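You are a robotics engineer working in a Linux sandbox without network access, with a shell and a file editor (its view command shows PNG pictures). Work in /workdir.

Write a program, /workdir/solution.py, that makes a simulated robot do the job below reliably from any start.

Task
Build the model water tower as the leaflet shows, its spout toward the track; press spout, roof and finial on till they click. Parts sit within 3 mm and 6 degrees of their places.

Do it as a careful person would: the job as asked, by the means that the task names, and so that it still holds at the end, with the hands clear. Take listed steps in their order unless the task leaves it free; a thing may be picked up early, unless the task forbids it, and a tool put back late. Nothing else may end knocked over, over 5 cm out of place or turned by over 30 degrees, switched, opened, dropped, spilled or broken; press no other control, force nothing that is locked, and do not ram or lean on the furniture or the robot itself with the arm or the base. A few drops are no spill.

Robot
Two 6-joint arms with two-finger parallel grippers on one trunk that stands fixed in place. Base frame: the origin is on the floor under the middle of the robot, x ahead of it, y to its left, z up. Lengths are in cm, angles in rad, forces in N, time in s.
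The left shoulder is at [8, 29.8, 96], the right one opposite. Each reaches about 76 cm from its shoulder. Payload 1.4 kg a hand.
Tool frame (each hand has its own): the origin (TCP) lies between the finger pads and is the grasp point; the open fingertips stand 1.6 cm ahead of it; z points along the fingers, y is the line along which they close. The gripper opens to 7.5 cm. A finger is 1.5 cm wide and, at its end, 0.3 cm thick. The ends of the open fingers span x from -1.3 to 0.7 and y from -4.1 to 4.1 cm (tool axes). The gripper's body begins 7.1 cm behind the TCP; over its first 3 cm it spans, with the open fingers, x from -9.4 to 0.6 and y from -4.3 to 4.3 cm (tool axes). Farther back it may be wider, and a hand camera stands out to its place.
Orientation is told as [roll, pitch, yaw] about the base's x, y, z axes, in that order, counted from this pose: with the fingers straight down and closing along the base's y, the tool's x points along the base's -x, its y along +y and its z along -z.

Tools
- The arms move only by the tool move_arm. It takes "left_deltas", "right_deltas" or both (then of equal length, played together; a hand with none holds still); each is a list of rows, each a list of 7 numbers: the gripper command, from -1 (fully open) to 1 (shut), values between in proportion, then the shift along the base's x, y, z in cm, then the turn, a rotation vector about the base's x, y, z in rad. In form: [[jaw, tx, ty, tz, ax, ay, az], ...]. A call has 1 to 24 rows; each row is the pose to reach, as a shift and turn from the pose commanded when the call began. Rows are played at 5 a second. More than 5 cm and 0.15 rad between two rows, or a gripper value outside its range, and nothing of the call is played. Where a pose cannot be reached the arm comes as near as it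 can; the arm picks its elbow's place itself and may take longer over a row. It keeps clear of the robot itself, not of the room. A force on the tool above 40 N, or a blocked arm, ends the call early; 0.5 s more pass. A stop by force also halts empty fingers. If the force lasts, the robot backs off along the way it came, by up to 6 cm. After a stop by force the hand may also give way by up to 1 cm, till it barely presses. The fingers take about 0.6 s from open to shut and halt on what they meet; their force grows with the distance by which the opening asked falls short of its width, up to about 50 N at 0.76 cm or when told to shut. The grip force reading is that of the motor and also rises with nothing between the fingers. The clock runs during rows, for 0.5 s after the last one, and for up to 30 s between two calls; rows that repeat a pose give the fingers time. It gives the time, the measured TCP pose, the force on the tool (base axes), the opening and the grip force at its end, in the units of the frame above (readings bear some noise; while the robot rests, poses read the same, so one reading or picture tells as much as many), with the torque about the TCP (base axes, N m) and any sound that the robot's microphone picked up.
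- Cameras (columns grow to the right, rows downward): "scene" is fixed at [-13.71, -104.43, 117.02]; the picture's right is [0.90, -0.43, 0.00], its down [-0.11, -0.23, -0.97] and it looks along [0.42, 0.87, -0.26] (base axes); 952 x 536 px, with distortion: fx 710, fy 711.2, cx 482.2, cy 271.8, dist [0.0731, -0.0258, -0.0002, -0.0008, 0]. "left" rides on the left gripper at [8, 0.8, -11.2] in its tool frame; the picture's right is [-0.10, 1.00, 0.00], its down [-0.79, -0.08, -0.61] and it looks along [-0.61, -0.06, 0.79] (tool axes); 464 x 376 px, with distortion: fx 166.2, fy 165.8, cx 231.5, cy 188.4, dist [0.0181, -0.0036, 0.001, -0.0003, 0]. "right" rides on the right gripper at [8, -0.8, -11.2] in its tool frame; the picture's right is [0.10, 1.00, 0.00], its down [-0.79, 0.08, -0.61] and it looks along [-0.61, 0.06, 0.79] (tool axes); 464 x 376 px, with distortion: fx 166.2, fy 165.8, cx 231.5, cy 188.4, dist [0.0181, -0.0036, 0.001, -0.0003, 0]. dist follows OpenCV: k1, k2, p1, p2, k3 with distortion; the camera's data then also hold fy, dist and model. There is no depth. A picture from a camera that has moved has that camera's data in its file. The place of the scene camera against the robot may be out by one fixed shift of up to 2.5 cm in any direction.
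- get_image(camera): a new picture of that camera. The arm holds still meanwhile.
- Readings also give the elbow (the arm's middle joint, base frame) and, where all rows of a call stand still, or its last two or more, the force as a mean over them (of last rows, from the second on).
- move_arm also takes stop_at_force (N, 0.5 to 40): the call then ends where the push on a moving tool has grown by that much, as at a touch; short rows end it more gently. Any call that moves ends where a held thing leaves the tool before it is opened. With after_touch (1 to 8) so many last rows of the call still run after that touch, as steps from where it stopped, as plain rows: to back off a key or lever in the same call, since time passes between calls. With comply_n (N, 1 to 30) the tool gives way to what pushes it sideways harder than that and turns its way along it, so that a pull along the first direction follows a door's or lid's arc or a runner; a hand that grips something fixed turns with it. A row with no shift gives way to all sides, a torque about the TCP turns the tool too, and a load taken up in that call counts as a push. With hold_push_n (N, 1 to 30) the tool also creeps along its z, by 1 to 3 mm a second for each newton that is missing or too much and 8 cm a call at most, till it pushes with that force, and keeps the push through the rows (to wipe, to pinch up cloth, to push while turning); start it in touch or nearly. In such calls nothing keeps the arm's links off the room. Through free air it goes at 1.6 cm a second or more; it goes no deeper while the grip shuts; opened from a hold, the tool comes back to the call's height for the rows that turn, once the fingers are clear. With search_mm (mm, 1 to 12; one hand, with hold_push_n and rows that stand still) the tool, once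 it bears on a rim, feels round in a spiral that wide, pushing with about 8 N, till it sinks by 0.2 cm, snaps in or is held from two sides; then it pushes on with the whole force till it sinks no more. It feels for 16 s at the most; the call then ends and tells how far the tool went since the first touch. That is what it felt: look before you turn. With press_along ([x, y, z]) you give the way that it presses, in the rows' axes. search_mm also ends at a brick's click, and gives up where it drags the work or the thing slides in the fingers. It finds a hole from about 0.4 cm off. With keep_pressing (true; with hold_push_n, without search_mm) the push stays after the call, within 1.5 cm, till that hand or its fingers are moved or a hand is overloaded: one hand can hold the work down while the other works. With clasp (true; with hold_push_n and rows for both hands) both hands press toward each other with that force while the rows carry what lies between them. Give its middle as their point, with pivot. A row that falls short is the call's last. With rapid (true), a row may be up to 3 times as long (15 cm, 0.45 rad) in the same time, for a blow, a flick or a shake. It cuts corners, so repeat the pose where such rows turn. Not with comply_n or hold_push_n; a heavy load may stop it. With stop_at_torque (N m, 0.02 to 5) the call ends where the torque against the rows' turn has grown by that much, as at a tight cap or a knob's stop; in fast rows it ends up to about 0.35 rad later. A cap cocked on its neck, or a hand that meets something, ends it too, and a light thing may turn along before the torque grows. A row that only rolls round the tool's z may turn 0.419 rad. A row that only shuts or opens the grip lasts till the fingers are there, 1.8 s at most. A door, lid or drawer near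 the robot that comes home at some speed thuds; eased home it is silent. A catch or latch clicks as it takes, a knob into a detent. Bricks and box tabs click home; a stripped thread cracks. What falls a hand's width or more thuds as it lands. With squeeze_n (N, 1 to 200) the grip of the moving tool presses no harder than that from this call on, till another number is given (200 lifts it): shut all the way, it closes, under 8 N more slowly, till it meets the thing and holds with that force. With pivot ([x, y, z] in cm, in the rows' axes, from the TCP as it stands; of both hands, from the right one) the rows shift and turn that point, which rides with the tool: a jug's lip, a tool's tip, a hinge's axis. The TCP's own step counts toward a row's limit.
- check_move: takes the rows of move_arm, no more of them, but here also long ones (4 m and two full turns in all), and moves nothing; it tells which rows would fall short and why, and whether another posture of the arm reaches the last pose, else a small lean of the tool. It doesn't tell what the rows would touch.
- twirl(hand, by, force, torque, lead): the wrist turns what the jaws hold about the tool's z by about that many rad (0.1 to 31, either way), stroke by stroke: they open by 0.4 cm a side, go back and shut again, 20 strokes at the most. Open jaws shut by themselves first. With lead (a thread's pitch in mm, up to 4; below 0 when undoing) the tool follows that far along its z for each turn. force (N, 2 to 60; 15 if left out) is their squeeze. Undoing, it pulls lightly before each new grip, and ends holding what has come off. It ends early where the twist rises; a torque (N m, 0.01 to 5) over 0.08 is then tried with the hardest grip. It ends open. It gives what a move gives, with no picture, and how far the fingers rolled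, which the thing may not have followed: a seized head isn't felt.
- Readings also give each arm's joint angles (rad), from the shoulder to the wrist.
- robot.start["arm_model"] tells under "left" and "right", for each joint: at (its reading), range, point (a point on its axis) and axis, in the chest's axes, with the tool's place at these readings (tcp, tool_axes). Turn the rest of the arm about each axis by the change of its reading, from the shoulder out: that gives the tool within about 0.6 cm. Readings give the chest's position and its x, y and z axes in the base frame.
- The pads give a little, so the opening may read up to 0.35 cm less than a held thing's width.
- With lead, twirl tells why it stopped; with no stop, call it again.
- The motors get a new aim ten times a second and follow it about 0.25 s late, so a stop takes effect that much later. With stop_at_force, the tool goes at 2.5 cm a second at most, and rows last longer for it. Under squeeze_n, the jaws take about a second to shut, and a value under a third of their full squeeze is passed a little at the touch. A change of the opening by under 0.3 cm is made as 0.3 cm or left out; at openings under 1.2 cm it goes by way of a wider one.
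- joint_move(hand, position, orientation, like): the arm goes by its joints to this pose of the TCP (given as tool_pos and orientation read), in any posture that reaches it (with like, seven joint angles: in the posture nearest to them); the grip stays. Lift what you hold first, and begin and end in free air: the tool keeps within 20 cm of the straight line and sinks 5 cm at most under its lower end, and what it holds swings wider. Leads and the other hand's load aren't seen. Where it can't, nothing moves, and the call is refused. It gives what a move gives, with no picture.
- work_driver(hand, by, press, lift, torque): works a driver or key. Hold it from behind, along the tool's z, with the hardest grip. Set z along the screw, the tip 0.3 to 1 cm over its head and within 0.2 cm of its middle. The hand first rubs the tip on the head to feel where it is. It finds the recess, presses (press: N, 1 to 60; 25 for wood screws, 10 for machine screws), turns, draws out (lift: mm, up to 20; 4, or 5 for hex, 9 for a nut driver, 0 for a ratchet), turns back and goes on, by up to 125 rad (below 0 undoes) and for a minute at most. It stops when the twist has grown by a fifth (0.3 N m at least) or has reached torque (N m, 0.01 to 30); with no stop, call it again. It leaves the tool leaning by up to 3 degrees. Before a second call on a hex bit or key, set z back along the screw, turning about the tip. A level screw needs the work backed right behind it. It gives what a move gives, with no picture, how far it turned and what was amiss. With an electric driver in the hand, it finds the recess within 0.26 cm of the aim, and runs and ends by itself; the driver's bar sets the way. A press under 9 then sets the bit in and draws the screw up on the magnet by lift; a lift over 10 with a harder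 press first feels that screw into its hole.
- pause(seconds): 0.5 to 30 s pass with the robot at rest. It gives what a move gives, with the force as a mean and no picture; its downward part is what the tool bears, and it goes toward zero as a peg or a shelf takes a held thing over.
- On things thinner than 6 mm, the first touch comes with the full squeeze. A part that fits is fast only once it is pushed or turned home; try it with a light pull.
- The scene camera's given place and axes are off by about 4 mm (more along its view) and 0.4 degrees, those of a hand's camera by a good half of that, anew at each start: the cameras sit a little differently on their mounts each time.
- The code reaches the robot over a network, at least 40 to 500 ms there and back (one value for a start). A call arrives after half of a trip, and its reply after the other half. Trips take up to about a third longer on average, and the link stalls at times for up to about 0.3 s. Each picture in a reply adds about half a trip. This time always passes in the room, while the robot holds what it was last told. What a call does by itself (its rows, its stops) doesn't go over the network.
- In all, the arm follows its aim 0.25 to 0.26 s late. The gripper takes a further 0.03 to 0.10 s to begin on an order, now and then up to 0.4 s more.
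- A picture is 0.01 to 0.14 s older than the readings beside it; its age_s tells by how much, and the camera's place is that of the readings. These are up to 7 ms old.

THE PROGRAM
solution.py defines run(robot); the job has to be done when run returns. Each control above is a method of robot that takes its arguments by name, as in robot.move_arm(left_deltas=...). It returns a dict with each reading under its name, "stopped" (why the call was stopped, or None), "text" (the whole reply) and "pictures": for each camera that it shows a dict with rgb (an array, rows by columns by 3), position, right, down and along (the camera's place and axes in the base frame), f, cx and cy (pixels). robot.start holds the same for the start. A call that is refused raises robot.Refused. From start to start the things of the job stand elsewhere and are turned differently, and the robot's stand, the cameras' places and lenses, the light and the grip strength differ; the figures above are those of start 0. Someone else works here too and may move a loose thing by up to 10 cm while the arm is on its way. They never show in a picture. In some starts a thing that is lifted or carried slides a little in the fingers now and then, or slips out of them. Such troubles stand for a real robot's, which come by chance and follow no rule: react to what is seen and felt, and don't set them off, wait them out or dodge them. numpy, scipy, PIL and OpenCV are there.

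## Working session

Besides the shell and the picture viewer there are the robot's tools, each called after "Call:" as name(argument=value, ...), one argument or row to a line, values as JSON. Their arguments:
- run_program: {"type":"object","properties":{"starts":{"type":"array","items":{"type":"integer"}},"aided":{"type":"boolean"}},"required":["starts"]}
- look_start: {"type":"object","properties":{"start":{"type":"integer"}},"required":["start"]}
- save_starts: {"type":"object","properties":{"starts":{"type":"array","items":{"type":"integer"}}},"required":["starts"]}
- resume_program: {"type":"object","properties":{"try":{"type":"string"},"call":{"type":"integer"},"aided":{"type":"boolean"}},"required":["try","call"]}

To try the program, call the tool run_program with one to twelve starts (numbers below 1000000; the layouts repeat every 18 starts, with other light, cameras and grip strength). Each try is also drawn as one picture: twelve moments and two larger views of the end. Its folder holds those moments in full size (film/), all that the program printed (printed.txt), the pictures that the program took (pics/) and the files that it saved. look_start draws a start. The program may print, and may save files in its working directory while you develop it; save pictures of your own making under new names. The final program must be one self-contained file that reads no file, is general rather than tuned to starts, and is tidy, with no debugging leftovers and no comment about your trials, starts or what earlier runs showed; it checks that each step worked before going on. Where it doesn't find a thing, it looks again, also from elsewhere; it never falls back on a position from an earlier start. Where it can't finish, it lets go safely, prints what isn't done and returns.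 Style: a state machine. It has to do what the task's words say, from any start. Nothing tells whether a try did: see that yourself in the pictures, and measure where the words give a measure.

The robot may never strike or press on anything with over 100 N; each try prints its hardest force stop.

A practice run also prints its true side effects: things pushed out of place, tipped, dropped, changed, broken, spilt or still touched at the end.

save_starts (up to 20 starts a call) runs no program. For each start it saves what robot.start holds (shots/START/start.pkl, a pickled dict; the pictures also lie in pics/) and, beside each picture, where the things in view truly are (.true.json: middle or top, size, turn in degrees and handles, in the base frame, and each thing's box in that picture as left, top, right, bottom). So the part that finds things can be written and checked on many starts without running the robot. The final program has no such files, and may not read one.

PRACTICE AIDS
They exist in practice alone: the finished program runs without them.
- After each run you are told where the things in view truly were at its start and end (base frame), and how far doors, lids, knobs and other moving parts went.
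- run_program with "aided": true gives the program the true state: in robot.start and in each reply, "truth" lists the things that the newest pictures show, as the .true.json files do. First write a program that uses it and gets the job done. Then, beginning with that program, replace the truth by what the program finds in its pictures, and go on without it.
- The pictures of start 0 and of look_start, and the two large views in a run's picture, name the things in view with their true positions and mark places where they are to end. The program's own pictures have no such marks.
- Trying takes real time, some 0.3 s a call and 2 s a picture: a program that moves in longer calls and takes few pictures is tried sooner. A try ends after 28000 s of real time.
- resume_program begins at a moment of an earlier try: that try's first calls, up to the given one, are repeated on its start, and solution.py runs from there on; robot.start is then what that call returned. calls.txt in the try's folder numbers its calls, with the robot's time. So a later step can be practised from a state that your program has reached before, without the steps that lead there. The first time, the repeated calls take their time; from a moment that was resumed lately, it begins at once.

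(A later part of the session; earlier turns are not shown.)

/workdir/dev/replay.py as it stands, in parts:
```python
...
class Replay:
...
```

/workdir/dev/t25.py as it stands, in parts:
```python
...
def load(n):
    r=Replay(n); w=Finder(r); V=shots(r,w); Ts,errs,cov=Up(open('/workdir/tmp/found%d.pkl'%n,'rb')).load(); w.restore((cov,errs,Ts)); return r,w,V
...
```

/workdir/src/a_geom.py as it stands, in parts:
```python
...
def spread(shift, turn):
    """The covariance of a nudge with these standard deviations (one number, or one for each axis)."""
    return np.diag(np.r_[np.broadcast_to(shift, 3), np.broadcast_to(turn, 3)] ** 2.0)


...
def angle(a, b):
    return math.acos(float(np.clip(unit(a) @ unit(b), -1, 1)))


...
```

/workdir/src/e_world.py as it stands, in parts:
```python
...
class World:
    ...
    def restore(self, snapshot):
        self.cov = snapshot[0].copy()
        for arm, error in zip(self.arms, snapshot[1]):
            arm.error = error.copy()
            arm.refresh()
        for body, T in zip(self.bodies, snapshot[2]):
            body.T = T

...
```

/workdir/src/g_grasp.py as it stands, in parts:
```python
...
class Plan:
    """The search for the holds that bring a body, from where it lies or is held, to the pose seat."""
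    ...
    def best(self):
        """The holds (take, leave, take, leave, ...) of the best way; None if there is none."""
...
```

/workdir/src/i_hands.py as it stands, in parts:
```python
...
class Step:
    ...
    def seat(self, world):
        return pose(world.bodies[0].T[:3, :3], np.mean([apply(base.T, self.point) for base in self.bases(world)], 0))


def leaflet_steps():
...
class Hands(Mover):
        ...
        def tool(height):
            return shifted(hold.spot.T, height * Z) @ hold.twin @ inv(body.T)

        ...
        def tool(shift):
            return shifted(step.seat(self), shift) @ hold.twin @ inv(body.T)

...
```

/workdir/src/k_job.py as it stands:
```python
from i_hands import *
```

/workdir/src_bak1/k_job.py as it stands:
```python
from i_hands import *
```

```bash
cd /workdir && cat src/i_hands.py dev/harness.py dev/steps.py dev/t24.py dev/t19.py dev/mock.py dev/t23.py dev/ov.py dev/all.sh; cat solution.py
```

```text
from g_grasp import *

# ----------------------------------------------------------------------------
# The leaflet's steps
# ----------------------------------------------------------------------------


class Step:
    """One part goes onto others: its origin comes to lie at point (in their frames), turned as the footing is.

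    mouth is how deep the joint is, lean the side from which the part comes, click whether it is pressed on.
    """

    def __init__(self, part, onto, point, mouth, lean=0.0, click=False):
        self.part, self.onto, self.point, self.mouth, self.click = part, onto, np.array(point, float), mouth, click
        self.entry = lean * Y + (mouth + 1.7) * Z
        self.body = None

    def bases(self, world):
        return [body for body in world.bodies if body.part is self.onto]

    def seat(self, world):
        return pose(world.bodies[0].T[:3, :3], np.mean([apply(base.T, self.point) for base in self.bases(world)], 0))


def leaflet_steps():
    return [Step(CASING, FOOTING, (0, 0, -0.8), 0.8),
            Step(BENT, FOOTING, (0, -2.1, -0.8), 0.8, lean=-1.2),
            Step(BENT, FOOTING, (0, 2.1, -0.8), 0.8, lean=1.2),
            Step(PLATFORM, BENT, (0, 0, 6.93), 0.62),
            Step(SPOUT, PLATFORM, (0, -3.9, 0.78), 0.87, click=True),
            Step(TANK, PLATFORM, (0, 0, 0.78), 0.72, lean=0.6),
            Step(ROOF, TANK, (0, 0, 4.26), 0.7, click=True),
            Step(FINIAL, ROOF, (0, 0, 3.04), 0.46, click=True),
            Step(LADDER, FOOTING, (0, 3.7, -0.8), 0.8, lean=2.0)]


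# ----------------------------------------------------------------------------
# Taking a part, setting it down, and fitting it
# ----------------------------------------------------------------------------
def backed(T, distance):
    return shifted(T, -distance * T[:3, 2])


class Hands(Mover):
    def settle(self, arm, command, lead_in=()):
        """Comes down to the command from a little above and from one side,
        which takes up the joints' play always the same way."""
        above = shifted(command, 0.25 * Z)
        aside = arm.kin.forward(arm.kin.inverse(above) + [0.007, 0, 0, 0, 0, 0])
        start = lead_in[-1] if lead_in else arm.sent
        rows = list(lead_in) + eased(lambda s: between(start, aside, s), 0.8)
        self.send(arm, rows + [aside, above, shifted(command, 0.1 * Z), command, command])

    def watch(self, arm, bodies, point):
        """Brings the other arm's camera to where it sees the bodies near point from another side."""
        other = self.other(arm)
        T = self.viewpoint(other, bodies, point, [point - arm.camera[:3, 3]])
        if T is not None:
            self.travel(other, T, OPEN)

    def look_both(self, arm, bodies):
        """Pictures by both hands; tells for each body whether either showed it."""
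        fits = [self.look(viewer, bodies) for viewer in (self.other(arm), arm)]
        return {body: any(found[body].good for found in fits) for body in bodies}

    def take(self, body, hold):
        arm = hold.arm

        def grasp():
            return body.pose @ hold.twin @ hold.grip

        self.travel(arm, backed(grasp(), STAND_OFF), hold.opening)
        if not self.look(arm, [body])[body].good:
            raise Trouble("the %s is not where it was" % body.name)
        self.straight(arm, backed(grasp(), 1.5))
        self.look(arm, [body])
        for _ in range(3):
            start, goal = arm.sent, nudged(arm.sent, gap(arm.tool, grasp()))
            self.send(arm, eased(lambda s: between(start, goal, s), 0.6) + [goal])
            self.look(arm, [body])
            print("  grasp error", gap(arm.tool, grasp()))  #DBG
            if norm(gap(arm.tool, grasp())[:3]) < 0.12:
                break
        held = inv(arm.tool) @ body.pose
        closing = (hold.twin @ hold.grip)[:3, 1]
        centred = pose(turn_onto(held[:3, :3] @ closing, Y)) @ held
        centred[1, 3] -= apply(centred @ hold.twin, hold.grip[:3, 3])[1]
        self.set_jaws(arm, 0, squeeze_n=15)
        print("  shut", arm.width, hold.width, arm.force)  #DBG
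        self.set_jaws(arm, 0, squeeze_n=200)
        print("  shut", arm.width, hold.width, arm.force)  #DBG
        self.put(body, centred, spread([0.12, 0.05, 0.12], [0.02, 0.04, 0.02]), arm)
        start = arm.sent
        self.send(arm, eased(lambda s: shifted(start, s * hold.spot.entry), 0.5))
        self.look(arm, [body])

    def release(self, body, opening):
        arm = body.holder
        self.let_go(body)
        self.set_jaws(arm, opening)
        self.loosen(body, spread(0.08, 0.03))
        start = arm.sent
        self.send(arm, eased(lambda s: backed(start, s * STAND_OFF), 0.7))

    def set_down(self, body, hold):
        arm = hold.arm

        def tool(height):
            return shifted(hold.spot.T, height * Z) @ hold.twin @ inv(body.T)

        self.travel(arm, tool(2.5))
        self.look(arm, [body])
        self.straight(arm, tool(0.6))
        self.look(arm, [body])
        self.settle(arm, nudged(arm.sent, gap(arm.tool, tool(0.25))))
        for _ in range(8):
            self.send(arm, [shifted(arm.sent, -0.12 * Z)] * 2)
            print("  lowering", gap(arm.sent, arm.read)[:3], arm.force, gap(tool(0), arm.tool))  #DBG
            if arm.read[2, 3] - arm.sent[2, 3] > 0.13:
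                break
        self.release(body, hold.opening)
        self.look(arm, [body])

    def fit(self, body, hold, step):
        arm, bases, footing = hold.arm, step.bases(self), self.bodies[0]

        def tool(shift):
            return shifted(step.seat(self), shift) @ hold.twin @ inv(body.T)

        def height():
            return body.pose[2, 3] - step.seat(self)[2, 3]

        self.travel(arm, tool(hold.spot.entry))
        self.watch(arm, bases + [body], step.seat(self)[:3, 3] + step.mouth * Z)
        self.look_both(arm, bases + [body])
        self.straight(arm, tool((step.mouth + 0.9) * Z))
        self.look_both(arm, bases + [body])
        self.settle(arm, nudged(arm.sent, gap(arm.tool, tool((step.mouth + 0.45) * Z))))
        self.look_both(arm, bases + [body])
        hover, gain, lead_in = arm.sent, 1.0, []
        lack = gap(arm.tool, tool((step.mouth + 0.25) * Z))
        for attempt in range(20):
            hover = nudged(hover, gain * lack)
            self.settle(arm, hover, lead_in)
            self.look_both(arm, bases + [body])
            lack, gain, lead_in = gap(arm.tool, tool((step.mouth + 0.25) * Z)), 0.6, []
            miss = norm((body.pose - step.seat(self))[:2, 3])
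            print("  hover", attempt, gap(np.eye(4), inv(step.seat(self)) @ body.pose @ inv(hold.twin)))  #DBG
            if miss > 0.09:
                continue
            free, level = height() - step.mouth, arm.read[2, 3]
            for over in (0.15, 0.4, 0.7):
                command = shifted(hover, -(free + over) * Z)
                self.send(arm, [between(arm.sent, command, 0.5), command])
                sunk = level - free - arm.read[2, 3]
                print("     over", over, "sunk %.2f" % sunk, arm.force)  #DBG
                if sunk > 0.3:
                    break
            self.loosen(body, spread(0.02, 0.006))
            self.loosen(footing, SLID / 100)
            if sunk > 0.3:
                break
            lead_in = [shifted(arm.sent, 0.7 * Z)]
        else:
            raise Trouble("the %s does not go in" % body.name)
        for over in (0.3, 0.55, 0.8, 1.05, 1.3)[:5 if step.click else 1]:
            command = shifted(hover, -(free + step.mouth + over) * Z)
            reply = self.send(arm, [between(arm.sent, command, 0.5), command])
            print("     home", over, "sunk %.2f" % (level - free - arm.read[2, 3]), arm.force)  #DBG
            if "click" in reply["text"]:
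                break
        self.loosen(body, spread(0.03, 0.01))
        self.look_both(arm, bases + [body])
        print("  pressed", gap(np.eye(4), inv(step.seat(self)) @ body.pose @ inv(hold.twin)))  #DBG
        self.send(arm, [shifted(arm.sent, (arm.read[2, 3] - arm.sent[2, 3]) * Z)] * 2)
        self.release(body, hold.opening)
        self.look_both(arm, bases + [body])
        print("  released", gap(np.eye(4), inv(step.seat(self)) @ body.pose @ inv(hold.twin)))  #DBG
        body.base, step.body = bases[0], body
"""dev harness: logging, overlays, checkpoints"""
import sys,pickle,os,time,glob; sys.path.insert(0,'/workdir/src')
from k_job import *
import e_world
np.set_printoptions(precision=3,suppress=True,linewidth=200)
class Rec:
    def __init__(s,r,n=0): s._r=r; s.start=r.start; s.n=n
    def __getstate__(s): return dict(n=s.n)
    def __getattr__(s,name):
        if name.startswith('_'): raise AttributeError(name)
        f=getattr(s._r,name)
        def g(**kw):
            r=f(**kw); s.n+=1; s.last=r
            t=r.get('text','')
            for line in t.split('\n'):
                if any(w in line.lower() for w in ('sound','click','thud','heard')) or (r.get('stopped') and ':' not in line[:25]): print('   #%d TEXT'%s.n,line)
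            return r
        return g
SHOTS=[]
_look=World.look
def overlay(view,fits,bodies,px=330):
    pts=np.vstack([apply(b.pose,b.shape.vertices) for b in bodies[-1:]]); uv=view.project(pts)
    m=(uv.max(0)+uv.min(0))/2; h=int(min(150,(uv.max(0)-uv.min(0)).max()*.6+14)); sc=px/(2*h)
    M=np.array([[-sc,0,px/2+sc*m[0]],[0,-sc,px/2+sc*m[1]]])
    im=cv2.warpAffine(view.rgb.astype(np.uint8),M,(px,px),flags=cv2.INTER_CUBIC); raw=im.copy()
    for b,f in fits.items():
        if not hasattr(f,'edges'): continue
        for uv,t in zip(view.project(apply(f.T,f.edges.local))@M[:,:2].T+M[:,2],f.trust): cv2.circle(im,tuple(int(v) for v in np.rint(uv*16)),14,(0,255,0) if t>0.5 else (255,255,0) if t>.2 else (255,0,255),-1,cv2.LINE_AA,4)
    return im,raw
def look(self,arm,focus=()):
    keep=[]; ph=arm.photograph
    arm.photograph=lambda: keep.append(ph()) or keep[-1]
    fits=_look(self,arm,focus); del arm.photograph
    n=arm.robot.n; v=keep[0]; v.T=arm.camera
    print('   #%d look %s'%(n,arm.name[0]),' '.join('%s[%s m%.2f n%.0f s%.0f]'%(b.name,'ok' if f.good else 'BAD',f.match,f.count,getattr(f,'surprise',0)) for b,f in fits.items()))
    if fits:
        im,raw=overlay(v,fits,list(fits)); cv2.putText(im,'%d%s'%(n,arm.name[0]),(4,18),0,0.6,(255,255,0),2)
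        os.makedirs('o',exist_ok=True); cv2.imwrite('o/%04d.jpg'%n,np.hstack([im,raw])[...,::-1],[1,92])
    with open('views.pkl','ab') as f: pickle.dump(dict(n=n,hand=arm.name,rgb=v.rgb.astype(np.uint8),lens=(v.focal,v.middle,v.dist),T=v.T,tools=[(a.tool,a.width) for a in self.arms],q=arm.q,poses=[b.pose for b in self.bodies],held=[b.holder and b.holder.name for b in self.bodies],focus=[self.bodies.index(b) for b in focus]),f)
    return fits
World.look=look
import d_parts
PARTS={p.name:p for p in vars(d_parts).values() if isinstance(p,Part)}
class Pk(pickle.Pickler):
    def persistent_id(s,o):
        if isinstance(o,Part): return ('p',o.name)
        if isinstance(o,Shape):
            for p in PARTS.values():
                if p.shape is o: return ('s',p.name)
class Up(pickle.Unpickler):
    def persistent_load(s,i): return PARTS[i[1]] if i[0]=='p' else PARTS[i[1]].shape
def checkpoint(obj,rec,tag=''):
    with open('ck%04d.pkl'%rec.n,'wb') as f: Pk(f).dump(obj)
    print('== checkpoint',rec.n,tag)
def restore(path,robot):
    w=Up(open(path,'rb')).load(); world=w if isinstance(w,World) else w[0]
    rec=world.arms[0].robot; rec._r=robot; rec.start=robot.start
    return w
def show(w,arm,body,tag=''):
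    """hold the part's underside to the other camera"""
    other=w.other(arm); rng=np.random.default_rng(0); best=None
    w.park(other)
    for _ in range(4000):
        down=unit(np.array([0.3,-arm.side,0])+rng.normal(size=3)*.4)
        P=pose(rot(down*rng.uniform(0,7))@turn_onto(-Z,down),np.array([40,0,92])+rng.normal(size=3)*[3,5,2]); T=P@inv(body.T)
        q=arm.joints(T,.1)
        if q is None or Room(w,arm).clearance(q,arm.width,w.load_of(arm))<2.5: continue
        room=Room(w,other,partner=False).add_arm(arm,q,arm.width); room.things.append((body.shape,P)); found=[]
        for _ in range(300):
            ray=unit(-down+rng.normal(size=3)*.3); V=pose(rot(ray*rng.uniform(0,7))@turn_onto(unit([0,-.3,1]),ray),P[:3,3]-ray*14.5)@inv(other.mount)
            qq=other.joints(V,.06)
            if qq is not None and room.clearance(qq,OPEN)>1.0 and all(angle(ray,r)>.35 for r,_ in found): found.append((ray,V))
            if len(found)==3: break
        if len(found)==3: break
    w.travel(arm,T); ims=[]
    for ray,V in found:
        w.travel(other,V,OPEN); v=other.photograph(); m=v.project(body.pose[:3,3]); h=max(25,body.shape.radius*13); sc=200/h
        ims.append(cv2.warpAffine(v.rgb.astype(np.uint8),np.array([[-sc,0,200+sc*m[0]],[0,-sc,200+sc*m[1]]]),(400,400),flags=cv2.INTER_CUBIC))
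        w.look(other,[body])
    cv2.imwrite('under_%s%s.png'%(body.name[:5],tag),np.hstack(ims)[...,::-1]); w.park(other)
_play=Arm.play
def play(self,poses,**o):
    r=_play(self,poses,**o)
    with open('moves.pkl','ab') as f: pickle.dump(dict(n=self.robot.n,hand=self.name,sent=poses[-1],read=self.read,qs=self.kin.inverse(poses[-1]),q=self.q,force=self.force,torque=np.array(r[self.name+'_wrist_torque']),o=o,stopped=r['stopped']),f)
    return r
Arm.play=play
from harness import *
import traceback
def do_steps(w,steps,rec,upto=99,shows=()):
    for i,st in enumerate(steps[:upto]):
        if st.body: continue
        print('=====',i,st.part.name,'at call',rec.n)
        b=next(b for b in w.bodies if b.part is st.part and b.base is None); failed=[]
        for _ in range(8):
            S=st.seat(w); p=Plan(w,b,S,S[:3,:3]@st.entry,failed); h=p.best()
            print('plan',None if h is None else [(x.arm.name,np.round(x.tool[:3,3],1),np.round(x.tool[:3,2],2),x.opening) for x in h],p.cost)
            if h is None: return
            if not b.holder:
                w.take(b,h[0]); checkpoint((w,steps),rec,'held')
                if st.part in shows: show(w,b.holder,b); checkpoint((w,steps),rec,'shown')
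            elif len(h)==2:
                w.fit(b,h[1],st); checkpoint((w,steps),rec,'fitted'); break
            else:
                w.set_down(b,h[1]); checkpoint((w,steps),rec,'set down')
from t23 import *
import builtins
quiet='q' in sys.argv; 
if quiet:
    import h_find; h_find.print=lambda *a:None
for n in map(int,[a for a in sys.argv[1:] if a!='q']):
    r=Replay(n); w=Finder(r); V=shots(r,w); t0=time.process_time(); area=((22,-48),(85,52)); tints=w.tints(V,22)
    order=w.bodies[:4]
    for b in order: w.locate(b,V,area)
    for v in V:
        with w.recalling(v): [w.measure(v,b,may_move=False) for b in w.bodies[:3] if b.T is not None]
    for i in (9,5,6,12,7,10,4,8,11):
        b=w.bodies[i]
        if w.bodies[1].T is None or w.bodies[2].T is None: break
        if b.part in HOMES:
            T=w.bodies[1].T@HOMES[b.part][i==6]; w.plug(b,w.bodies[1],T,spread(.1,.02)); m=w.confirm(b,w.clearest(w.tints(V,7),apply(T,b.shape.centre),4)); 
            if not quiet: print('     home',b.name,m)
        else: w.locate(b,V,((20,w.bodies[1].T[1,3]-18),(68,w.bodies[2].T[1,3]+22)))
    out=[]; TR={b:min([x for x in r.things if TRUE[x['name']]==b.name],key=lambda x:norm(x['centre']-b.centre)) for b in w.known()}
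    A=np.array([b.centre[:2] for b in w.known([w.bodies[3]])]); B=np.array([TR[b]['centre'][:2] for b in w.known([w.bodies[3]])]); ok=np.linalg.norm(A-B,axis=1)<2
    a,bb=A[ok]-A[ok].mean(0),B[ok]-B[ok].mean(0); th=np.arctan2((a[:,0]*bb[:,1]-a[:,1]*bb[:,0]).sum(),(a*bb).sum()); G=at(yaw=th); G[:2,3]=B[ok].mean(0)-G[:2,:2]@A[ok].mean(0)
    out.append('dz '+' '.join('%.0f'%(100*(b.centre[2]-TR[b]['centre'][2])) for b in w.known()[4:]))
    for b in w.bodies:
        if b.T is None: out.append(b.name[-6:]+' NONE'); continue
        tr=min([x for x in r.things if TRUE[x['name']]==b.name],key=lambda x:norm(x['centre']-b.centre))
        e=norm((tr['centre']-apply(G,b.centre))[:2]); dt=np.degrees(angle(b.T[:3,2],Z))-tr['tilt']; dy=0 if b.part.round or tr['tilt']>45 else np.degrees(wrap((yaw_of(b.T)+th-np.radians(tr['yaw']))*len(b.part.twins))/len(b.part.twins))
        if e>(.3 if b.part is not LEAFLET else 1.5) or abs(dt)>4 or abs(dy)>3: out.append('%s %.2f t%.0f y%.0f'%(b.name[-6:],e,dt,dy))
    print(n,'%.0fs'%(time.process_time()-t0),' | '.join(out),flush=True)
    from harness import Pk; Pk(open('/workdir/tmp/found%d.pkl'%n,'wb')).dump(([b.T for b in w.bodies],[a.error for a in w.arms],w.cov))
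from mock import *
from k_job import *
if len(sys.argv)<2:
  for p in (CASING,BENT,PLATFORM,SPOUT,TANK,ROOF,FINIAL,LADDER):
    print(p.name,len(grips_of(p)),[(T[2,:3].round(2).tolist(),round(np.degrees(m))) for T,m in p.rests])
for n in map(int,sys.argv[1:]):
    w=Hands(Mock(n)); fill(w,truths(n),np.random.default_rng(n)); out=[]
    for st in leaflet_steps():
        b=next(b for b in w.bodies if b.part is st.part and b.base is None); t=time.process_time()
        S=st.seat(w)
        if b.T is not None:
            p=Plan(w,b,S,S[:3,:3]@st.entry); h=p.best()
            out.append('%s:%s %.1f %.0fs'%(b.name[-6:],'NONE' if h is None else ''.join(x.arm.name[0] for x in h[::2]),p.cost,time.process_time()-t))
        w.put(b,S,spread(.1,.01)); b.base=w.bodies[0]
    print(n,' | '.join(out),flush=True)
"""kinematic stand-in for planning tests"""
import sys,pickle,json,time; sys.path.insert(0,'/workdir/src')
from g_grasp import *
np.set_printoptions(precision=2,suppress=True,linewidth=200)
TRUE={'water tower footing':'footing','trestle parts rack':'trestle rack','tank parts rack':'tank rack','frost casing':'frost casing','trestle bent':'bent','tank platform':'platform','water tank':'tank','tank roof':'roof','roof finial':'finial','water spout':'spout','tower ladder':'ladder','water tower leaflet':'leaflet'}
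class Mock:
    def __init__(s,n): s.start=pickle.load(open(f'/workdir/shots/{n}/start.pkl','rb'))
def truths(n):
    th={}
    for c in ['scene','left','right']:
        for t in json.load(open(f'/workdir/shots/{n}/pics/000_{c}.true.json'))['things']: th[(t['name'],tuple(t['centre']))]=t
    return list(th.values())
def fill(w,things,rng):
    for t in things:
        b=next(b for b in w.bodies if b.name==TRUE[t['name']] and b.T is None)
        R=rot(Z*np.radians(t['yaw']))
        if t['tilt']>45:
            if b.part is SPOUT: R=rot(Z*rng.uniform(0,7))@rot(Y*np.pi/2*rng.choice([-1,1]))
            else: R=rot(Z*rng.uniform(0,7))@rot(X*np.pi/2)
        c=np.array(t['centre'])
        if b.part is LEAFLET: c=c+R@[0,-1,0]
        if 0<t['tilt']<45:
            best=None
            for a in np.arange(0,6.28,.3):
                T=pose(rot(np.radians(t['tilt'])*np.array([np.cos(a),np.sin(a),0]))@R); T[:3,3]=c-T[:3,:3]@b.shape.centre
                rack=[x for x in things if x['name']=='tank parts rack'][0]; TR=at(*rack['centre'][:2],72,np.radians(rack['yaw']))
                p=apply(T,b.part.skin); d=np.minimum(TANK_RACK.shape.distance(TR,p),p[:,2]-72).min()
                if best is None or d>best[0]: best=(d,T)
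            R=best[1][:3,:3]
        w.put(b,pose(R,c-R@b.shape.centre),spread(.1,.01))
    if w.bodies[3].T is None:
        f=w.bodies[0].centre; w.put(w.bodies[3],at(max(f[0]+12,62),f[1],72,-np.pi/2),spread(.1,.01))
    w.wall=w.bodies[2].T[1,3]+31
def why(room,q,width,load=None):
    arm=room.arm; joints,axes,T=arm.chain(q); links=link_spheres(joints,axes,T,arm.kin.wrist_in_tool)
    hand=apply(T,HAND_POINTS+np.outer(HAND_SIDES*width/2,Y)); pts=np.vstack([hand,links[3:]]); rad=np.r_[HAND_RADII,LINK_RADII[3:]]
    r=[('table',(pts[:,2]-rad).min()-72),('wall',room.wall-(pts[:,1]+rad).max()),('self',(cdist(hand[::3],links[:10])-LINK_RADII[:10]).min()+1)]
    for i,(s,P) in enumerate(room.things):
        d=s.distance(P,pts)-rad; r.append(('%d%s@%s'%(i,np.round(s.high-s.low,1),np.round(apply(inv(T),pts[d.argmin()]),1)),d.min()))
    return [(n,round(float(d),2)) for n,d in sorted(r,key=lambda x:x[1])[:2]]
from replay import *
from h_find import *
def shots(r,w):
    V=[]
    for a in r.begin(w): V.append(w.photograph(a)); w.measure_fingers(V[-1])
    for i in range(8): V.append(w.photograph(r.go(w,i)))
    return V
if __name__=='__main__':
  for n in map(int,sys.argv[1:]):
    r=Replay(n); w=Finder(r); V=shots(r,w); t=time.process_time(); tints=w.tints(V,22); print('tints',time.process_time()-t)
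    cv2.imwrite('/workdir/m.png',np.vstack([np.hstack([(x.strange*255*(x.depth.reshape(x.grid)>0))[::-1,::-1] for x in tints[i:i+5]]) for i in (0,5)]))
    for b in [w.bodies[i] for i in (1,2,0,3)]:
        t=time.process_time(); f=w.propose(b,tints,((22,-48),(85,52))); tr=[x for x in r.things if TRUE[x['name']]==b.name][0]
        print(n,b.name,tr['centre'],tr['yaw'],'%.1fs'%(time.process_time()-t),[(apply(T,b.shape.centre).round(1).tolist(),round(np.degrees(yaw_of(T))),round(s),round(s/agreement(see,b.part,T[None])[1,0],2)) for T,s,see in f[:3]])
        for x in tints: x.add(b.shape,f[0][0])
import sys,glob,cv2,numpy as np
d=sorted(glob.glob('/workdir/runs/%03d_*'%int(sys.argv[1])))[0]; a,b=int(sys.argv[2]),int(sys.argv[3]); raw=len(sys.argv)>4
ims=[cv2.imread(f) for f in sorted(glob.glob(d+'/o/*.jpg')) if a<=int(f[-8:-4])<=b]
if not raw: ims=[i[:,:i.shape[1]//2] for i in ims]
c=3 if raw else 6
while len(ims)%c: ims.append(ims[0]*0)
cv2.imwrite('/workdir/m.png',np.vstack([np.hstack(ims[i:i+c]) for i in range(0,len(ims),c)]))
export OMP_NUM_THREADS=1; cd /workdir/dev
python $1 q 0 1 2 3 4 5 6 7 8 > /workdir/tmp/a.txt 2>&1 &
python $1 q 9 10 11 12 13 14 15 16 17 > /workdir/tmp/b.txt 2>&1; wait; cat /workdir/tmp/a.txt /workdir/tmp/b.txt
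import sys; sys.path.insert(0,'/workdir/dev')
from harness import *
def run(robot):
    rec=Rec(robot); w=Hands(rec); L,R=w.arms; shots=[]
    for a,ys in ((L,(32,10)),(R,(-30,-8))):
        for y,far in ((ys[0],0),(ys[0],1),(ys[1],1),(ys[1],0)):
            x=(35,47)[far]; az=0.6*math.atan2(y-29.8*a.side,x-8)
            w.travel(a,pose(rot(Z*az)@rot(-Y*0.35*far)@HAND_DOWN,[x,y,90]))
            r=rec.get_image(camera=a.name); p=dict(r['pictures'][a.name]); p['rgb']=np.array(p['rgb'])
            shots.append(dict(hand=a.name,picture=p,reads=[(b.read,b.q,b.width) for b in w.arms],truth=r.get('truth')))
        if a is L: w.park(L)
    pickle.dump(dict(start=robot.start,shots=shots),open('survey.pkl','wb'))
```

View /workdir/start0/pics/000_scene.png

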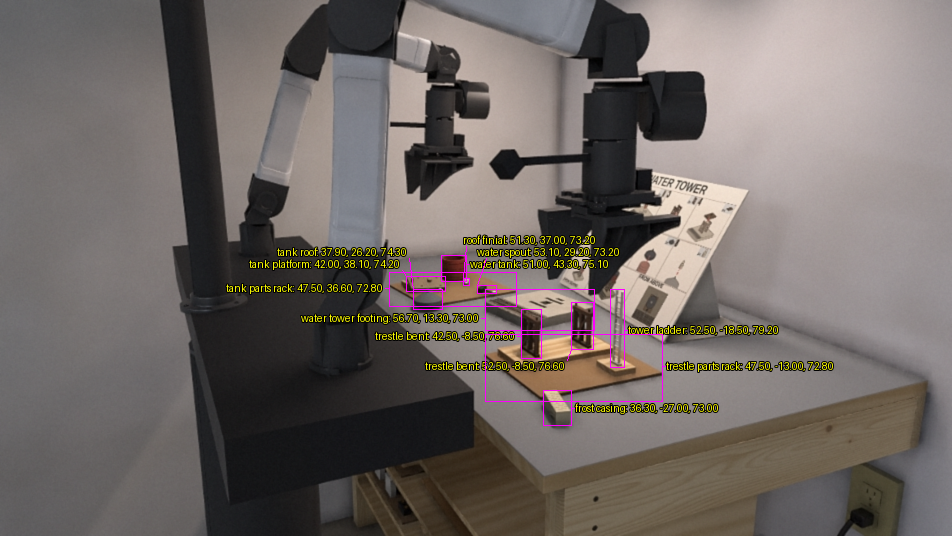

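```bash
cd /workdir && ls runs runs/014_start4 | head -70; grep -n "=====\|checkpoint\|home\|pressed\|released\|TEXT" runs/014_start4/printed.txt | head -90; cat dev/replay.py
```

```text
runs:
002_start4
003_start4
005_start4
006_start4
007_start4
008_start4
009_start4
010_start4
011_start4
012_start4
013_start4
014_start4
015_start4
016_start4
017_start0
017_start1
017_start2
017_start3
017_start4
017_start5
017_start6
017_start7
017_start8
018_start10
018_start11
018_start12
018_start13
018_start14
018_start15
018_start16
018_start17
018_start9

runs/014_start4:
calls.txt
ck0197.pkl
ck0209.pkl
ck0219.pkl
ck0234.pkl
ck0248.pkl
ck0260.pkl
ck0272.pkl
ck0285.pkl
ck0319.pkl
ck0331.pkl
ck0347.pkl
ck0372.pkl
ck0384.pkl
ck0402.pkl
ck0433.pkl
ck0443.pkl
ck0457.pkl
ck0498.pkl
ck0509.pkl
ck0538.pkl
film
film.png
o
pics
printed.txt
solution.py
under_finia.png
under_roof.png
under_spout.png
under_tank.png
views.pkl
1:===== 4 spout at call 186
10:== checkpoint 197 held
14:== checkpoint 209 shown
20:== checkpoint 219 set down
33:== checkpoint 234 held
37:== checkpoint 248 shown
46:== checkpoint 260 set down
55:== checkpoint 272 held
59:== checkpoint 285 shown
78:     home 0.3 sunk 0.96 [ 3.1 -5.2  7. ]
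79:     home 0.55 sunk 0.99 [ 0.9 -1.5  9.8]
80:     home 0.8 sunk 1.09 [ 0.3 -0.4 12.7]
81:     home 1.05 sunk 1.13 [-0.7  1.8 12.1]
82:     home 1.3 sunk 1.17 [-1.1  2.5 14.9]
85:  pressed [-0.021 -0.091  0.149  0.001  0.002 -0.006]
88:  released [ 0.005 -0.095  0.167  0.022 -0.053 -0.014]
89:== checkpoint 319 fitted
90:===== 5 tank at call 319
99:== checkpoint 331 held
103:== checkpoint 347 shown
116:     home 0.3 sunk 0.73 [ 2.3 -3.1  6.9]
119:  pressed [-0.028 -0.044  0.06   0.002  0.004  0.   ]
122:  released [-0.062  0.011  0.041  0.002 -0.     0.002]
123:== checkpoint 372 fitted
124:===== 6 roof at call 372
133:== checkpoint 384 held
137:== checkpoint 402 shown
153:     home 0.3 sunk 0.63 [-2.8  1.5 10.7]
154:     home 0.55 sunk 0.70 [-2.2  1.3 15.6]
155:   #424 TEXT heard: snap
156:     home 0.8 sunk 0.84 [-3.7  0.5 20.3]
157:     home 1.05 sunk 0.88 [-5.4 -0.1 22.5]
158:     home 1.3 sunk 1.00 [-4.9  0.7 25.5]
161:  pressed [-0.191  0.945  0.016  0.021  0.002 -0.002]
164:  released [ 0.057 -0.052  0.064  0.002 -0.007 -0.002]
165:== checkpoint 433 fitted
166:===== 7 finial at call 433
175:== checkpoint 443 held
179:== checkpoint 457 shown
204:     home 0.3 sunk 0.53 [-2.3  0.7  3.5]
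205:     home 0.55 sunk 0.53 [ 4.2 -0.9  1.5]
206:     home 0.8 sunk 0.58 [1.2 0.7 3.7]
207:     home 1.05 sunk 0.64 [-4.5  1.3  5.5]
208:     home 1.3 sunk 0.67 [-1.8  1.1  5.4]
211:  pressed [ 0.026  0.036 -0.08   0.055 -0.033 -0.004]
214:  released [ 0.005  0.026 -0.007  0.011 -0.002  0.002]
215:== checkpoint 498 fitted
216:===== 8 ladder at call 498
225:== checkpoint 509 held
241:     home 0.3 sunk 0.78 [ 1.9 -1.5 10.5]
244:  pressed [-0.046 -0.063  0.048 -0.008  0.001 -0.005]
247:  released [-0.688 -0.201  0.081 -0.047  0.081  0.342]
248:== checkpoint 538 fitted
"""replays the recorded surveys"""
import sys,pickle,glob,time; sys.path.insert(0,'/workdir/dev')
from mock import *
from k_job import *
class Replay:
    def __init__(s,n):
        d=pickle.load(open(glob.glob('/workdir/runs/01[78]_start%d/survey.pkl'%n)[0],'rb')); s.start=d['start']; s.shots=d['shots']
        th={}
        for t in s.start['truth']+sum((x['truth'] for x in s.shots),[]): th[(t['name'],tuple(np.round(np.array(t['centre'])/3)))]=t
        s.things=list(th.values())
    def get_image(s,camera): return dict(pictures={camera:s.picture})
    def go(s,w,i):
        x=s.shots[i]; s.picture=x['picture']
        for a,(T,q,width) in zip(w.arms,x['reads']): a.q=q; a.reads(T); a.sent=T
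        a=w.arms[x['hand']=='right']; w.moved(a); return a
    def begin(s,w):
        for a in w.arms: s.picture=s.start['pictures'][a.name]; yield a
```

View /workdir/runs/014_start4/film.png

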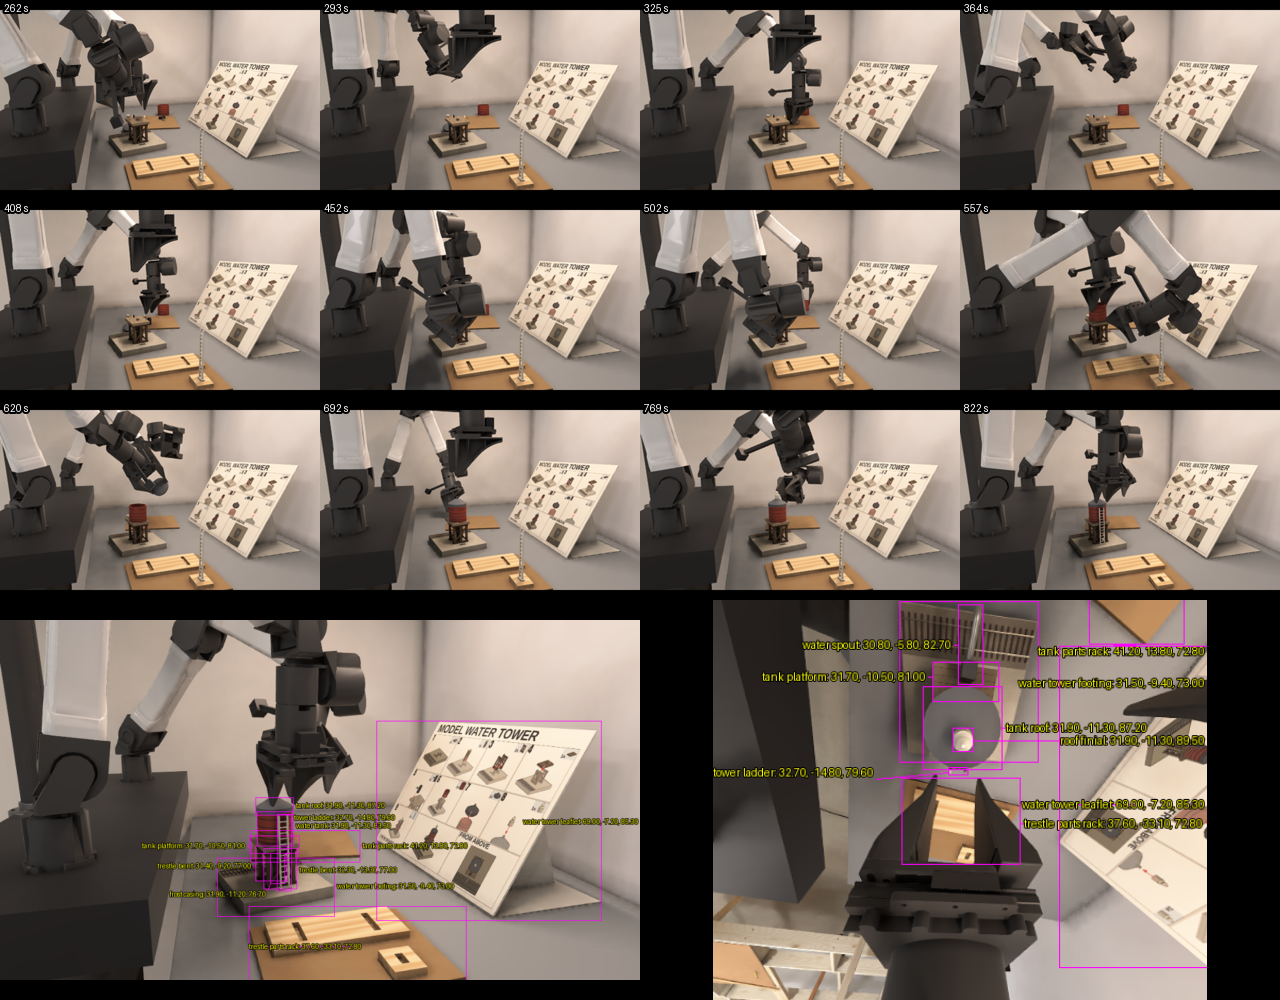

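```bash
cd /workdir && sed -n 59,89p runs/014_start4/printed.txt; ls runs/015_start4 runs/016_start4; cat runs/016_start4/solution.py; tail -30 runs/016_start4/printed.txt
```

```text
== checkpoint 285 shown
plan [('left', array([39.1,  5.5, 93.4]), array([ 0.15, -0.94, -0.3 ]), None), ('left', array([31.1, -7.3, 83.9]), array([ 0.03, -0.11, -0.99]), np.float64(2.77))] 0.007360430194653794
   #289 look r platform[ok m0.67 n119 s1] spout[ok m0.80 n14 s0]
   #290 look l platform[ok m0.78 n102 s1] spout[ok m0.61 n39 s1]
   #292 look r platform[ok m0.65 n119 s0] spout[ok m0.76 n14 s1]
   #293 look l platform[ok m0.74 n95 s1] spout[ok m0.55 n39 s2]
   #295 look r platform[ok m0.63 n116 s0] spout[ok m0.75 n12 s1]
   #296 look l platform[ok m0.74 n89 s1] spout[ok m0.56 n37 s1]
   #298 look r platform[ok m0.63 n117 s0] spout[ok m0.74 n12 s0]
   #299 look l platform[ok m0.71 n87 s1] spout[ok m0.55 n38 s1]
  hover 0 [-0.091 -0.021  1.173 -0.001  0.001  0.   ]
   #301 look r platform[ok m0.63 n114 s0] spout[ok m0.78 n11 s0]
   #302 look l platform[ok m0.71 n88 s1] spout[ok m0.55 n38 s1]
  hover 1 [-0.097  0.006  1.041 -0.001  0.001  0.001]
   #304 look r platform[ok m0.65 n116 s0] spout[ok m0.77 n12 s0]
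   #305 look l platform[ok m0.75 n88 s1] spout[ok m0.55 n38 s1]
  hover 2 [-0.012  0.009  1.153 -0.001  0.001 -0.002]
     over 0.15 sunk 0.05 [-0.4  1.8  1.3]
     over 0.4 sunk 0.35 [-0.1  0.5  0.2]
     home 0.3 sunk 0.96 [ 3.1 -5.2  7. ]
     home 0.55 sunk 0.99 [ 0.9 -1.5  9.8]
     home 0.8 sunk 1.09 [ 0.3 -0.4 12.7]
     home 1.05 sunk 1.13 [-0.7  1.8 12.1]
     home 1.3 sunk 1.17 [-1.1  2.5 14.9]
   #313 look r platform[ok m0.64 n103 s21] spout[ok m0.67 n10 s3]
   #314 look l platform[ok m0.68 n83 s2] spout[ok m0.56 n40 s1]
  pressed [-0.021 -0.091  0.149  0.001  0.002 -0.006]
   #318 look r platform[ok m0.66 n109 s18] spout[ok m0.71 n39 s2]
   #319 look l platform[ok m0.75 n90 s0] spout[ok m0.68 n40 s8]
  released [ 0.005 -0.095  0.167  0.022 -0.053 -0.014]
== checkpoint 319 fitted
runs/015_start4:
calls.txt
film
film.png
moves.pkl
o
pics
printed.txt
solution.py
views.pkl

runs/016_start4:
calls.txt
film
film.png
moves.pkl
pics
printed.txt
solution.py
import sys; sys.path.insert(0,'/workdir/dev')
from steps import *
def run(robot):
    w,steps=restore('/workdir/runs/014_start4/ck0319.pkl',robot); rec=w.arms[0].robot
    L,arm=w.arms; w.park(L); w.set_jaws(arm,0)
    for R in (rot(Z*.5)@rot(-Y*.8)@HAND_DOWN, rot(Z*.5)@rot(X*.7)@rot(-Y*.3)@HAND_DOWN):
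        tip=np.array([48,-8,72.]); T=pose(R,tip-1.5*R[:,2]); low=(apply(T,HAND_POINTS)[:,2]).min(); T=shifted(T,(72.3-low)*Z)
        w.travel(arm,shifted(T,3*Z)); w.straight(arm,T); top=arm.sent
        print('cartesian')
        for d in (0.5,1,1.5,2,2.5,3):
            r=w.send(arm,[shifted(top,-d*Z)]*3); print(d,arm.force,gap(top,arm.read),arm.kin.inverse(arm.sent)-arm.q)
            if arm.force[2]>20: break
        w.send(arm,[between(arm.sent,top,.5),top,top]); w.send(arm,[shifted(top,-.5*Z)]*2); q0=arm.q; base=arm.read
        p,ax,T=arm.kin.chain(q0); J=np.cross(ax,T[:3,3]+1.5*T[:3,2]-p).T/100
        print('joint')
        for F in (4,8,12,16,20,10,0):
            C=arm.kin.forward(q0+J.T@(-F*Z)/[375,375,375,30,30,30]); r=w.send(arm,[between(arm.sent,C,.5),C,C,C]); print(F,arm.force,gap(base,arm.read),arm.kin.inverse(arm.sent)-arm.q)
        w.send(arm,[shifted(top,2*Z)]*2)
cartesian
0.5 [-8.6 -4.7 12.3] [-0.02  -0.001 -0.31  -0.     0.003  0.002] [ 0.001  0.007  0.001 -0.011  0.002  0.001]
1 [-19.9 -11.3  31.1] [-0.03  -0.031 -0.49  -0.     0.003  0.002] [ 0.001  0.019 -0.002 -0.02   0.003  0.001]
joint
4 [-3.7 -1.9  8.8] [ 0.04  -0.1    0.     0.002 -0.    -0.002] [ 0.003  0.005  0.001  0.024  0.002 -0.   ]
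8 [-1.2 -1.1  7.1] [-0.04  -0.08  -0.04   0.    -0.001 -0.002] [ 0.001  0.009  0.002  0.048 -0.    -0.001]
12 [-4.5 -1.4 14.9] [-0.1   -0.09  -0.15   0.    -0.001 -0.002] [ 0.     0.012  0.002  0.073 -0.    -0.001]
16 [-4.8 -2.2 16.7] [-0.12  -0.15  -0.21   0.002 -0.    -0.002] [ 0.002  0.015  0.003  0.097  0.002 -0.001]
20 [-7.3 -3.3 22.3] [-0.23  -0.15  -0.3    0.    -0.001 -0.002] [ 0.     0.019  0.002  0.124 -0.    -0.001]
10 [-3.6 -1.  11.6] [-0.07  -0.09  -0.1    0.001  0.002 -0.001] [ 0.002  0.011  0.004  0.057  0.002 -0.   ]
0 [ 0.  -0.2  2.3] [ 0.05   0.01   0.07   0.002 -0.003 -0.002] [-0.     0.001 -0.002  0.006 -0.002 -0.002]
cartesian
0.5 [-2.6 -0.7  3.3] [-0.077  0.112 -0.163  0.006  0.004  0.   ] [-0.001  0.007 -0.002 -0.005  0.006 -0.003]
1 [-2.7 -3.9  8.7] [-0.147  0.192 -0.253  0.017  0.013 -0.003] [ 0.001  0.013 -0.003 -0.013  0.019 -0.008]
1.5 [-2.9 -4.8 11.9] [-0.187  0.192 -0.363  0.031  0.023 -0.006] [ 0.005  0.016  0.    -0.025  0.035 -0.01 ]
2 [-2.5 -8.8 16.4] [-0.197  0.192 -0.483  0.046  0.036 -0.011] [ 0.01   0.017  0.006 -0.038  0.052 -0.015]
2.5 [ -1.6 -10.7  19.1] [-0.237  0.202 -0.583  0.055  0.046 -0.018] [ 0.013  0.024  0.004 -0.045  0.062 -0.022]
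3 [ -1.  -13.4  22.7] [-0.287  0.212 -0.673  0.07   0.06  -0.021] [ 0.017  0.025  0.01  -0.06   0.08  -0.024]
joint
4 [-1.6  0.8  3.7] [ 0.01  -0.05  -0.01   0.004  0.001 -0.003] [ 0.002  0.005 -0.001  0.004  0.019 -0.006]
8 [4.5 0.  5.3] [-0.03  -0.03  -0.07   0.007  0.    -0.003] [ 0.002  0.01  -0.004  0.01   0.038 -0.011]
12 [ 4.  -0.6  8.3] [-0.01  -0.09  -0.15   0.005  0.007 -0.008] [ 0.004  0.01   0.003  0.005  0.053 -0.019]
16 [ 4.2 -1.1 10.4] [-0.03  -0.09  -0.21   0.006  0.011 -0.009] [ 0.004  0.011  0.01  -0.     0.07  -0.023]
20 [-1.5 -1.9 13.2] [-0.05  -0.13  -0.3    0.007  0.016 -0.009] [ 0.006  0.011  0.017 -0.006  0.089 -0.026]
10 [-1.2 -1.1  7. ] [-0.01  -0.07  -0.12   0.011  0.011 -0.009] [ 0.005  0.005  0.006  0.002  0.052 -0.017]
0 [-2.2  0.   1.1] [ 0.07   0.09   0.19   0.01   0.005 -0.002] [ 0.002 -0.002  0.008 -0.005  0.011 -0.003]
```

```bash
cd /workdir && sed -i 's/^from g_grasp import \*/from h_find import */; s/^class Hands(Mover)/class Hands(Finder)/' src/i_hands.py && cat src/k_job.py && cat > dev/t29.py <<'EOF'
from replay import *
def found(n,cls=Hands):
    r=Replay(n); w=cls(r); Ts,errs,cov=pickle.load(open('/workdir/tmp/found%d.pkl'%n,'rb')); w.restore((cov,errs,Ts)); w.wall=w.bodies[2].T[1,3]+31
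    return w
if __name__=='__main__':
  for n in map(int,[a for a in sys.argv[1:] if a!='q']):
    w=found(n); out=[]; used=[]
    for st in leaflet_steps():
        b=next(b for b in w.bodies if b.part is st.part and b not in used); t=time.process_time(); used.append(b)
        S=st.seat(w); p=Plan(w,b,S,S[:3,:3]@st.entry); h=p.best()
        out.append('%s:%s %.1f'%(b.name[-6:-2],'NONE' if h is None else ''.join(x.arm.name[0] for x in h[::2]),p.cost)+(' %.0fs'%(time.process_time()-t) if time.process_time()-t>5 else '')+('' if h is None else ' L%.0f'%np.degrees(angle(h[-1].tool[:3,2],-Z))))
        w.put(b,S,spread(.1,.01)); b.base=w.bodies[0]
    print(n,' | '.join(out),flush=True)
EOF
time bash dev/all.sh t29.py; grep -h "hover\|over 0\|=====" runs/012_start4/printed.txt runs/014_start4/printed.txt | awk '{printf "%s ", ($1=="=====")? "\n"$3" "$4 : ($1=="hover")? "H" : "o"$2"/"$4}'
```

```text
from i_hands import *
0 casi:r 2.3 L66 | be:l 0.5 L36 | be:l 0.2 L24 | atfo:l 1.7 L18 | spo:lr 12.4 25s L78 | ta:l 0.2 L24 | ro:l 0.7 L24 | fini:ll 12.6 L84 | ladd:l 7.5 7s L72
1 casi:r 0.1 L18 | be:r 0.2 L24 | be:r 0.1 L12 | atfo:l 1.6 L6 | spo:ll 13.2 21s L60 | ta:l 0.1 L18 | ro:l 0.7 L0 | fini:NONE inf | ladd:r 1.5 L48
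2 casi:r 0.0 L0 | be:r 0.0 L0 | be:r 0.0 L0 | atfo:l 2.3 L12 | spo:lr 12.1 18s L78 | ta:l 0.2 L24 | ro:r 0.6 L6 | fini:l 3.0 L54 | ladd:r 0.6 L6
3 casi:r 0.0 L0 | be:r 0.0 L6 | be:r 0.0 L0 | atfo:l 2.9 L24 | spo:ll 11.9 21s L78 | ta:l 0.1 L18 | ro:l 0.7 L18 | fini:NONE inf | ladd:r 1.6 L42
4 casi:r 0.0 L6 | be:r 0.0 L0 | be:r 0.0 L0 | atfo:l 1.6 L12 | spo:lrr 16.7 6s L24 | ta:l 0.0 L12 | ro:r 0.6 L6 | fini:l 3.3 L66 | ladd:r 0.3 L0
5 casi:rr 8.3 L66 | be:l 0.6 L42 | be:l 0.2 L24 | atfo:l 1.9 L12 | spo:l 5.3 L78 | ta:l 0.1 L18 | ro:l 0.6 L18 | fini:NONE inf | ladd:r 1.5 L48
6 casi:r 0.3 L30 | be:r 0.2 L24 | be:l 0.3 L30 | atfo:l 1.6 L0 | spo:lll 17.1 15s L6 | ta:l 0.0 L6 | ro:l 0.7 L12 | fini:l 4.2 L66 | ladd:r 7.7 L48
7 casi:r 0.0 L0 | be:r 0.0 L0 | be:r 0.0 L6 | atfo:l 1.8 L24 | spo:lr 12.8 L60 | ta:l 0.0 L6 | ro:l 0.6 L12 | fini:NONE inf | ladd:r 0.9 L12
8 casi:r 2.3 L60 | be:r 0.1 L12 | be:r 0.3 L18 | atfo:l 1.6 L6 | spo:lr 12.9 23s L54 | ta:l 0.0 L6 | ro:l 0.6 L12 | fini:l 2.8 L54 | ladd:l 6.5 L72
9 casi:r 0.6 L36 | be:r 0.5 L36 | be:r 0.1 L18 | atfo:l 2.9 L24 | spo:ll 12.0 27s L72 | ta:l 0.1 L24 | ro:l 1.4 L24 | fini:r 3.2 L84 | ladd:r 1.5 L48
10 casi:r 0.2 L24 | be:r 0.1 L18 | be:r 0.3 L30 | atfo:l 2.1 L18 | spo:lrrr 27.4 22s L18 | ta:l 0.2 L24 | ro:l 1.0 L24 | fini:l 3.5 L84 | ladd:rl 12.2 9s L72
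11 casi:r 0.1 L12 | be:r 0.0 L6 | be:l 0.1 L18 | atfo:l 1.6 L6 | spo:NONE inf | ta:l 0.0 L0 | ro:l 0.7 L0 | fini:l 4.7 L78 | ladd:r 3.1 L24
12 casi:r 0.3 L30 | be:r 0.1 L18 | be:r 0.3 L30 | atfo:l 3.5 L36 | spo:lr 12.6 14s L60 | ta:l 0.5 L36 | ro:l 0.8 L36 | fini:lr 12.0 L84 | ladd:rl 12.0 12s L72
13 casi:r 0.1 L12 | be:r 0.1 L12 | be:l 0.2 L24 | atfo:l 1.6 L0 | spo:lr 11.7 20s L78 | ta:l 0.1 L18 | ro:l 0.7 L18 | fini:l 1.1 L18 | ladd:l 7.1 L60
14 casi:rr 6.8 L66 | be:r 0.2 L24 | be:l 0.6 L30 | atfo:l 2.2 L6 | spo:llr 20.6 7s L24 | ta:l 0.1 L18 | ro:l 1.1 L18 | fini:r 3.3 L84 | ladd:l 6.5 L72
15 casi:rrl 12.8 L66 | be:r 0.6 L42 | be:r 3.0 L48 | atfo:l 3.3 L36 | spo:rr 12.7 L42 | ta:l 0.4 L36 | ro:l 1.0 L36 | fini:l 2.8 L84 | ladd:rr 11.4 14s L90
16 casi:rr 6.6 L66 | be:r 0.0 L6 | be:l 0.0 L12 | atfo:l 1.6 L6 | spo:lrl 20.6 22s L12 | ta:l 0.0 L0 | ro:l 0.8 L0 | fini:lr 14.2 L90 | ladd:r 1.9 L18
17 casi:r 0.0 L0 | be:r 0.0 L0 | be:r 0.0 L0 | atfo:l 0.9 L0 | spo:rrrl 26.7 16s L36 | ta:l 0.0 L6 | ro:l 0.7 L0 | fini:lr 15.3 L84 | ladd:r 1.7 L36

frost casing H o0.15/0.20 o0.4/0.47 
bent at H H o0.15/0.09 o0.4/0.37 
bent at H o0.15/0.03 o0.4/0.15 o0.7/0.61 
platform at H o0.15/0.21 o0.4/0.38 
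spout at H H H o0.15/0.05 o0.4/0.35 
tank at H o0.15/0.18 o0.4/0.42 
roof at H H o0.15/0.14 o0.4/0.41 
finial at H o0.15/-0.05 o0.4/-0.00 o0.7/0.03 H o0.15/-0.06 o0.4/0.02 o0.7/0.06 H o0.15/0.02 o0.4/0.38 
ladder at H H o0.15/0.11 o0.4/0.33 
real	3m27.876s
user	6m2.206s
sys	0m1.027s
```

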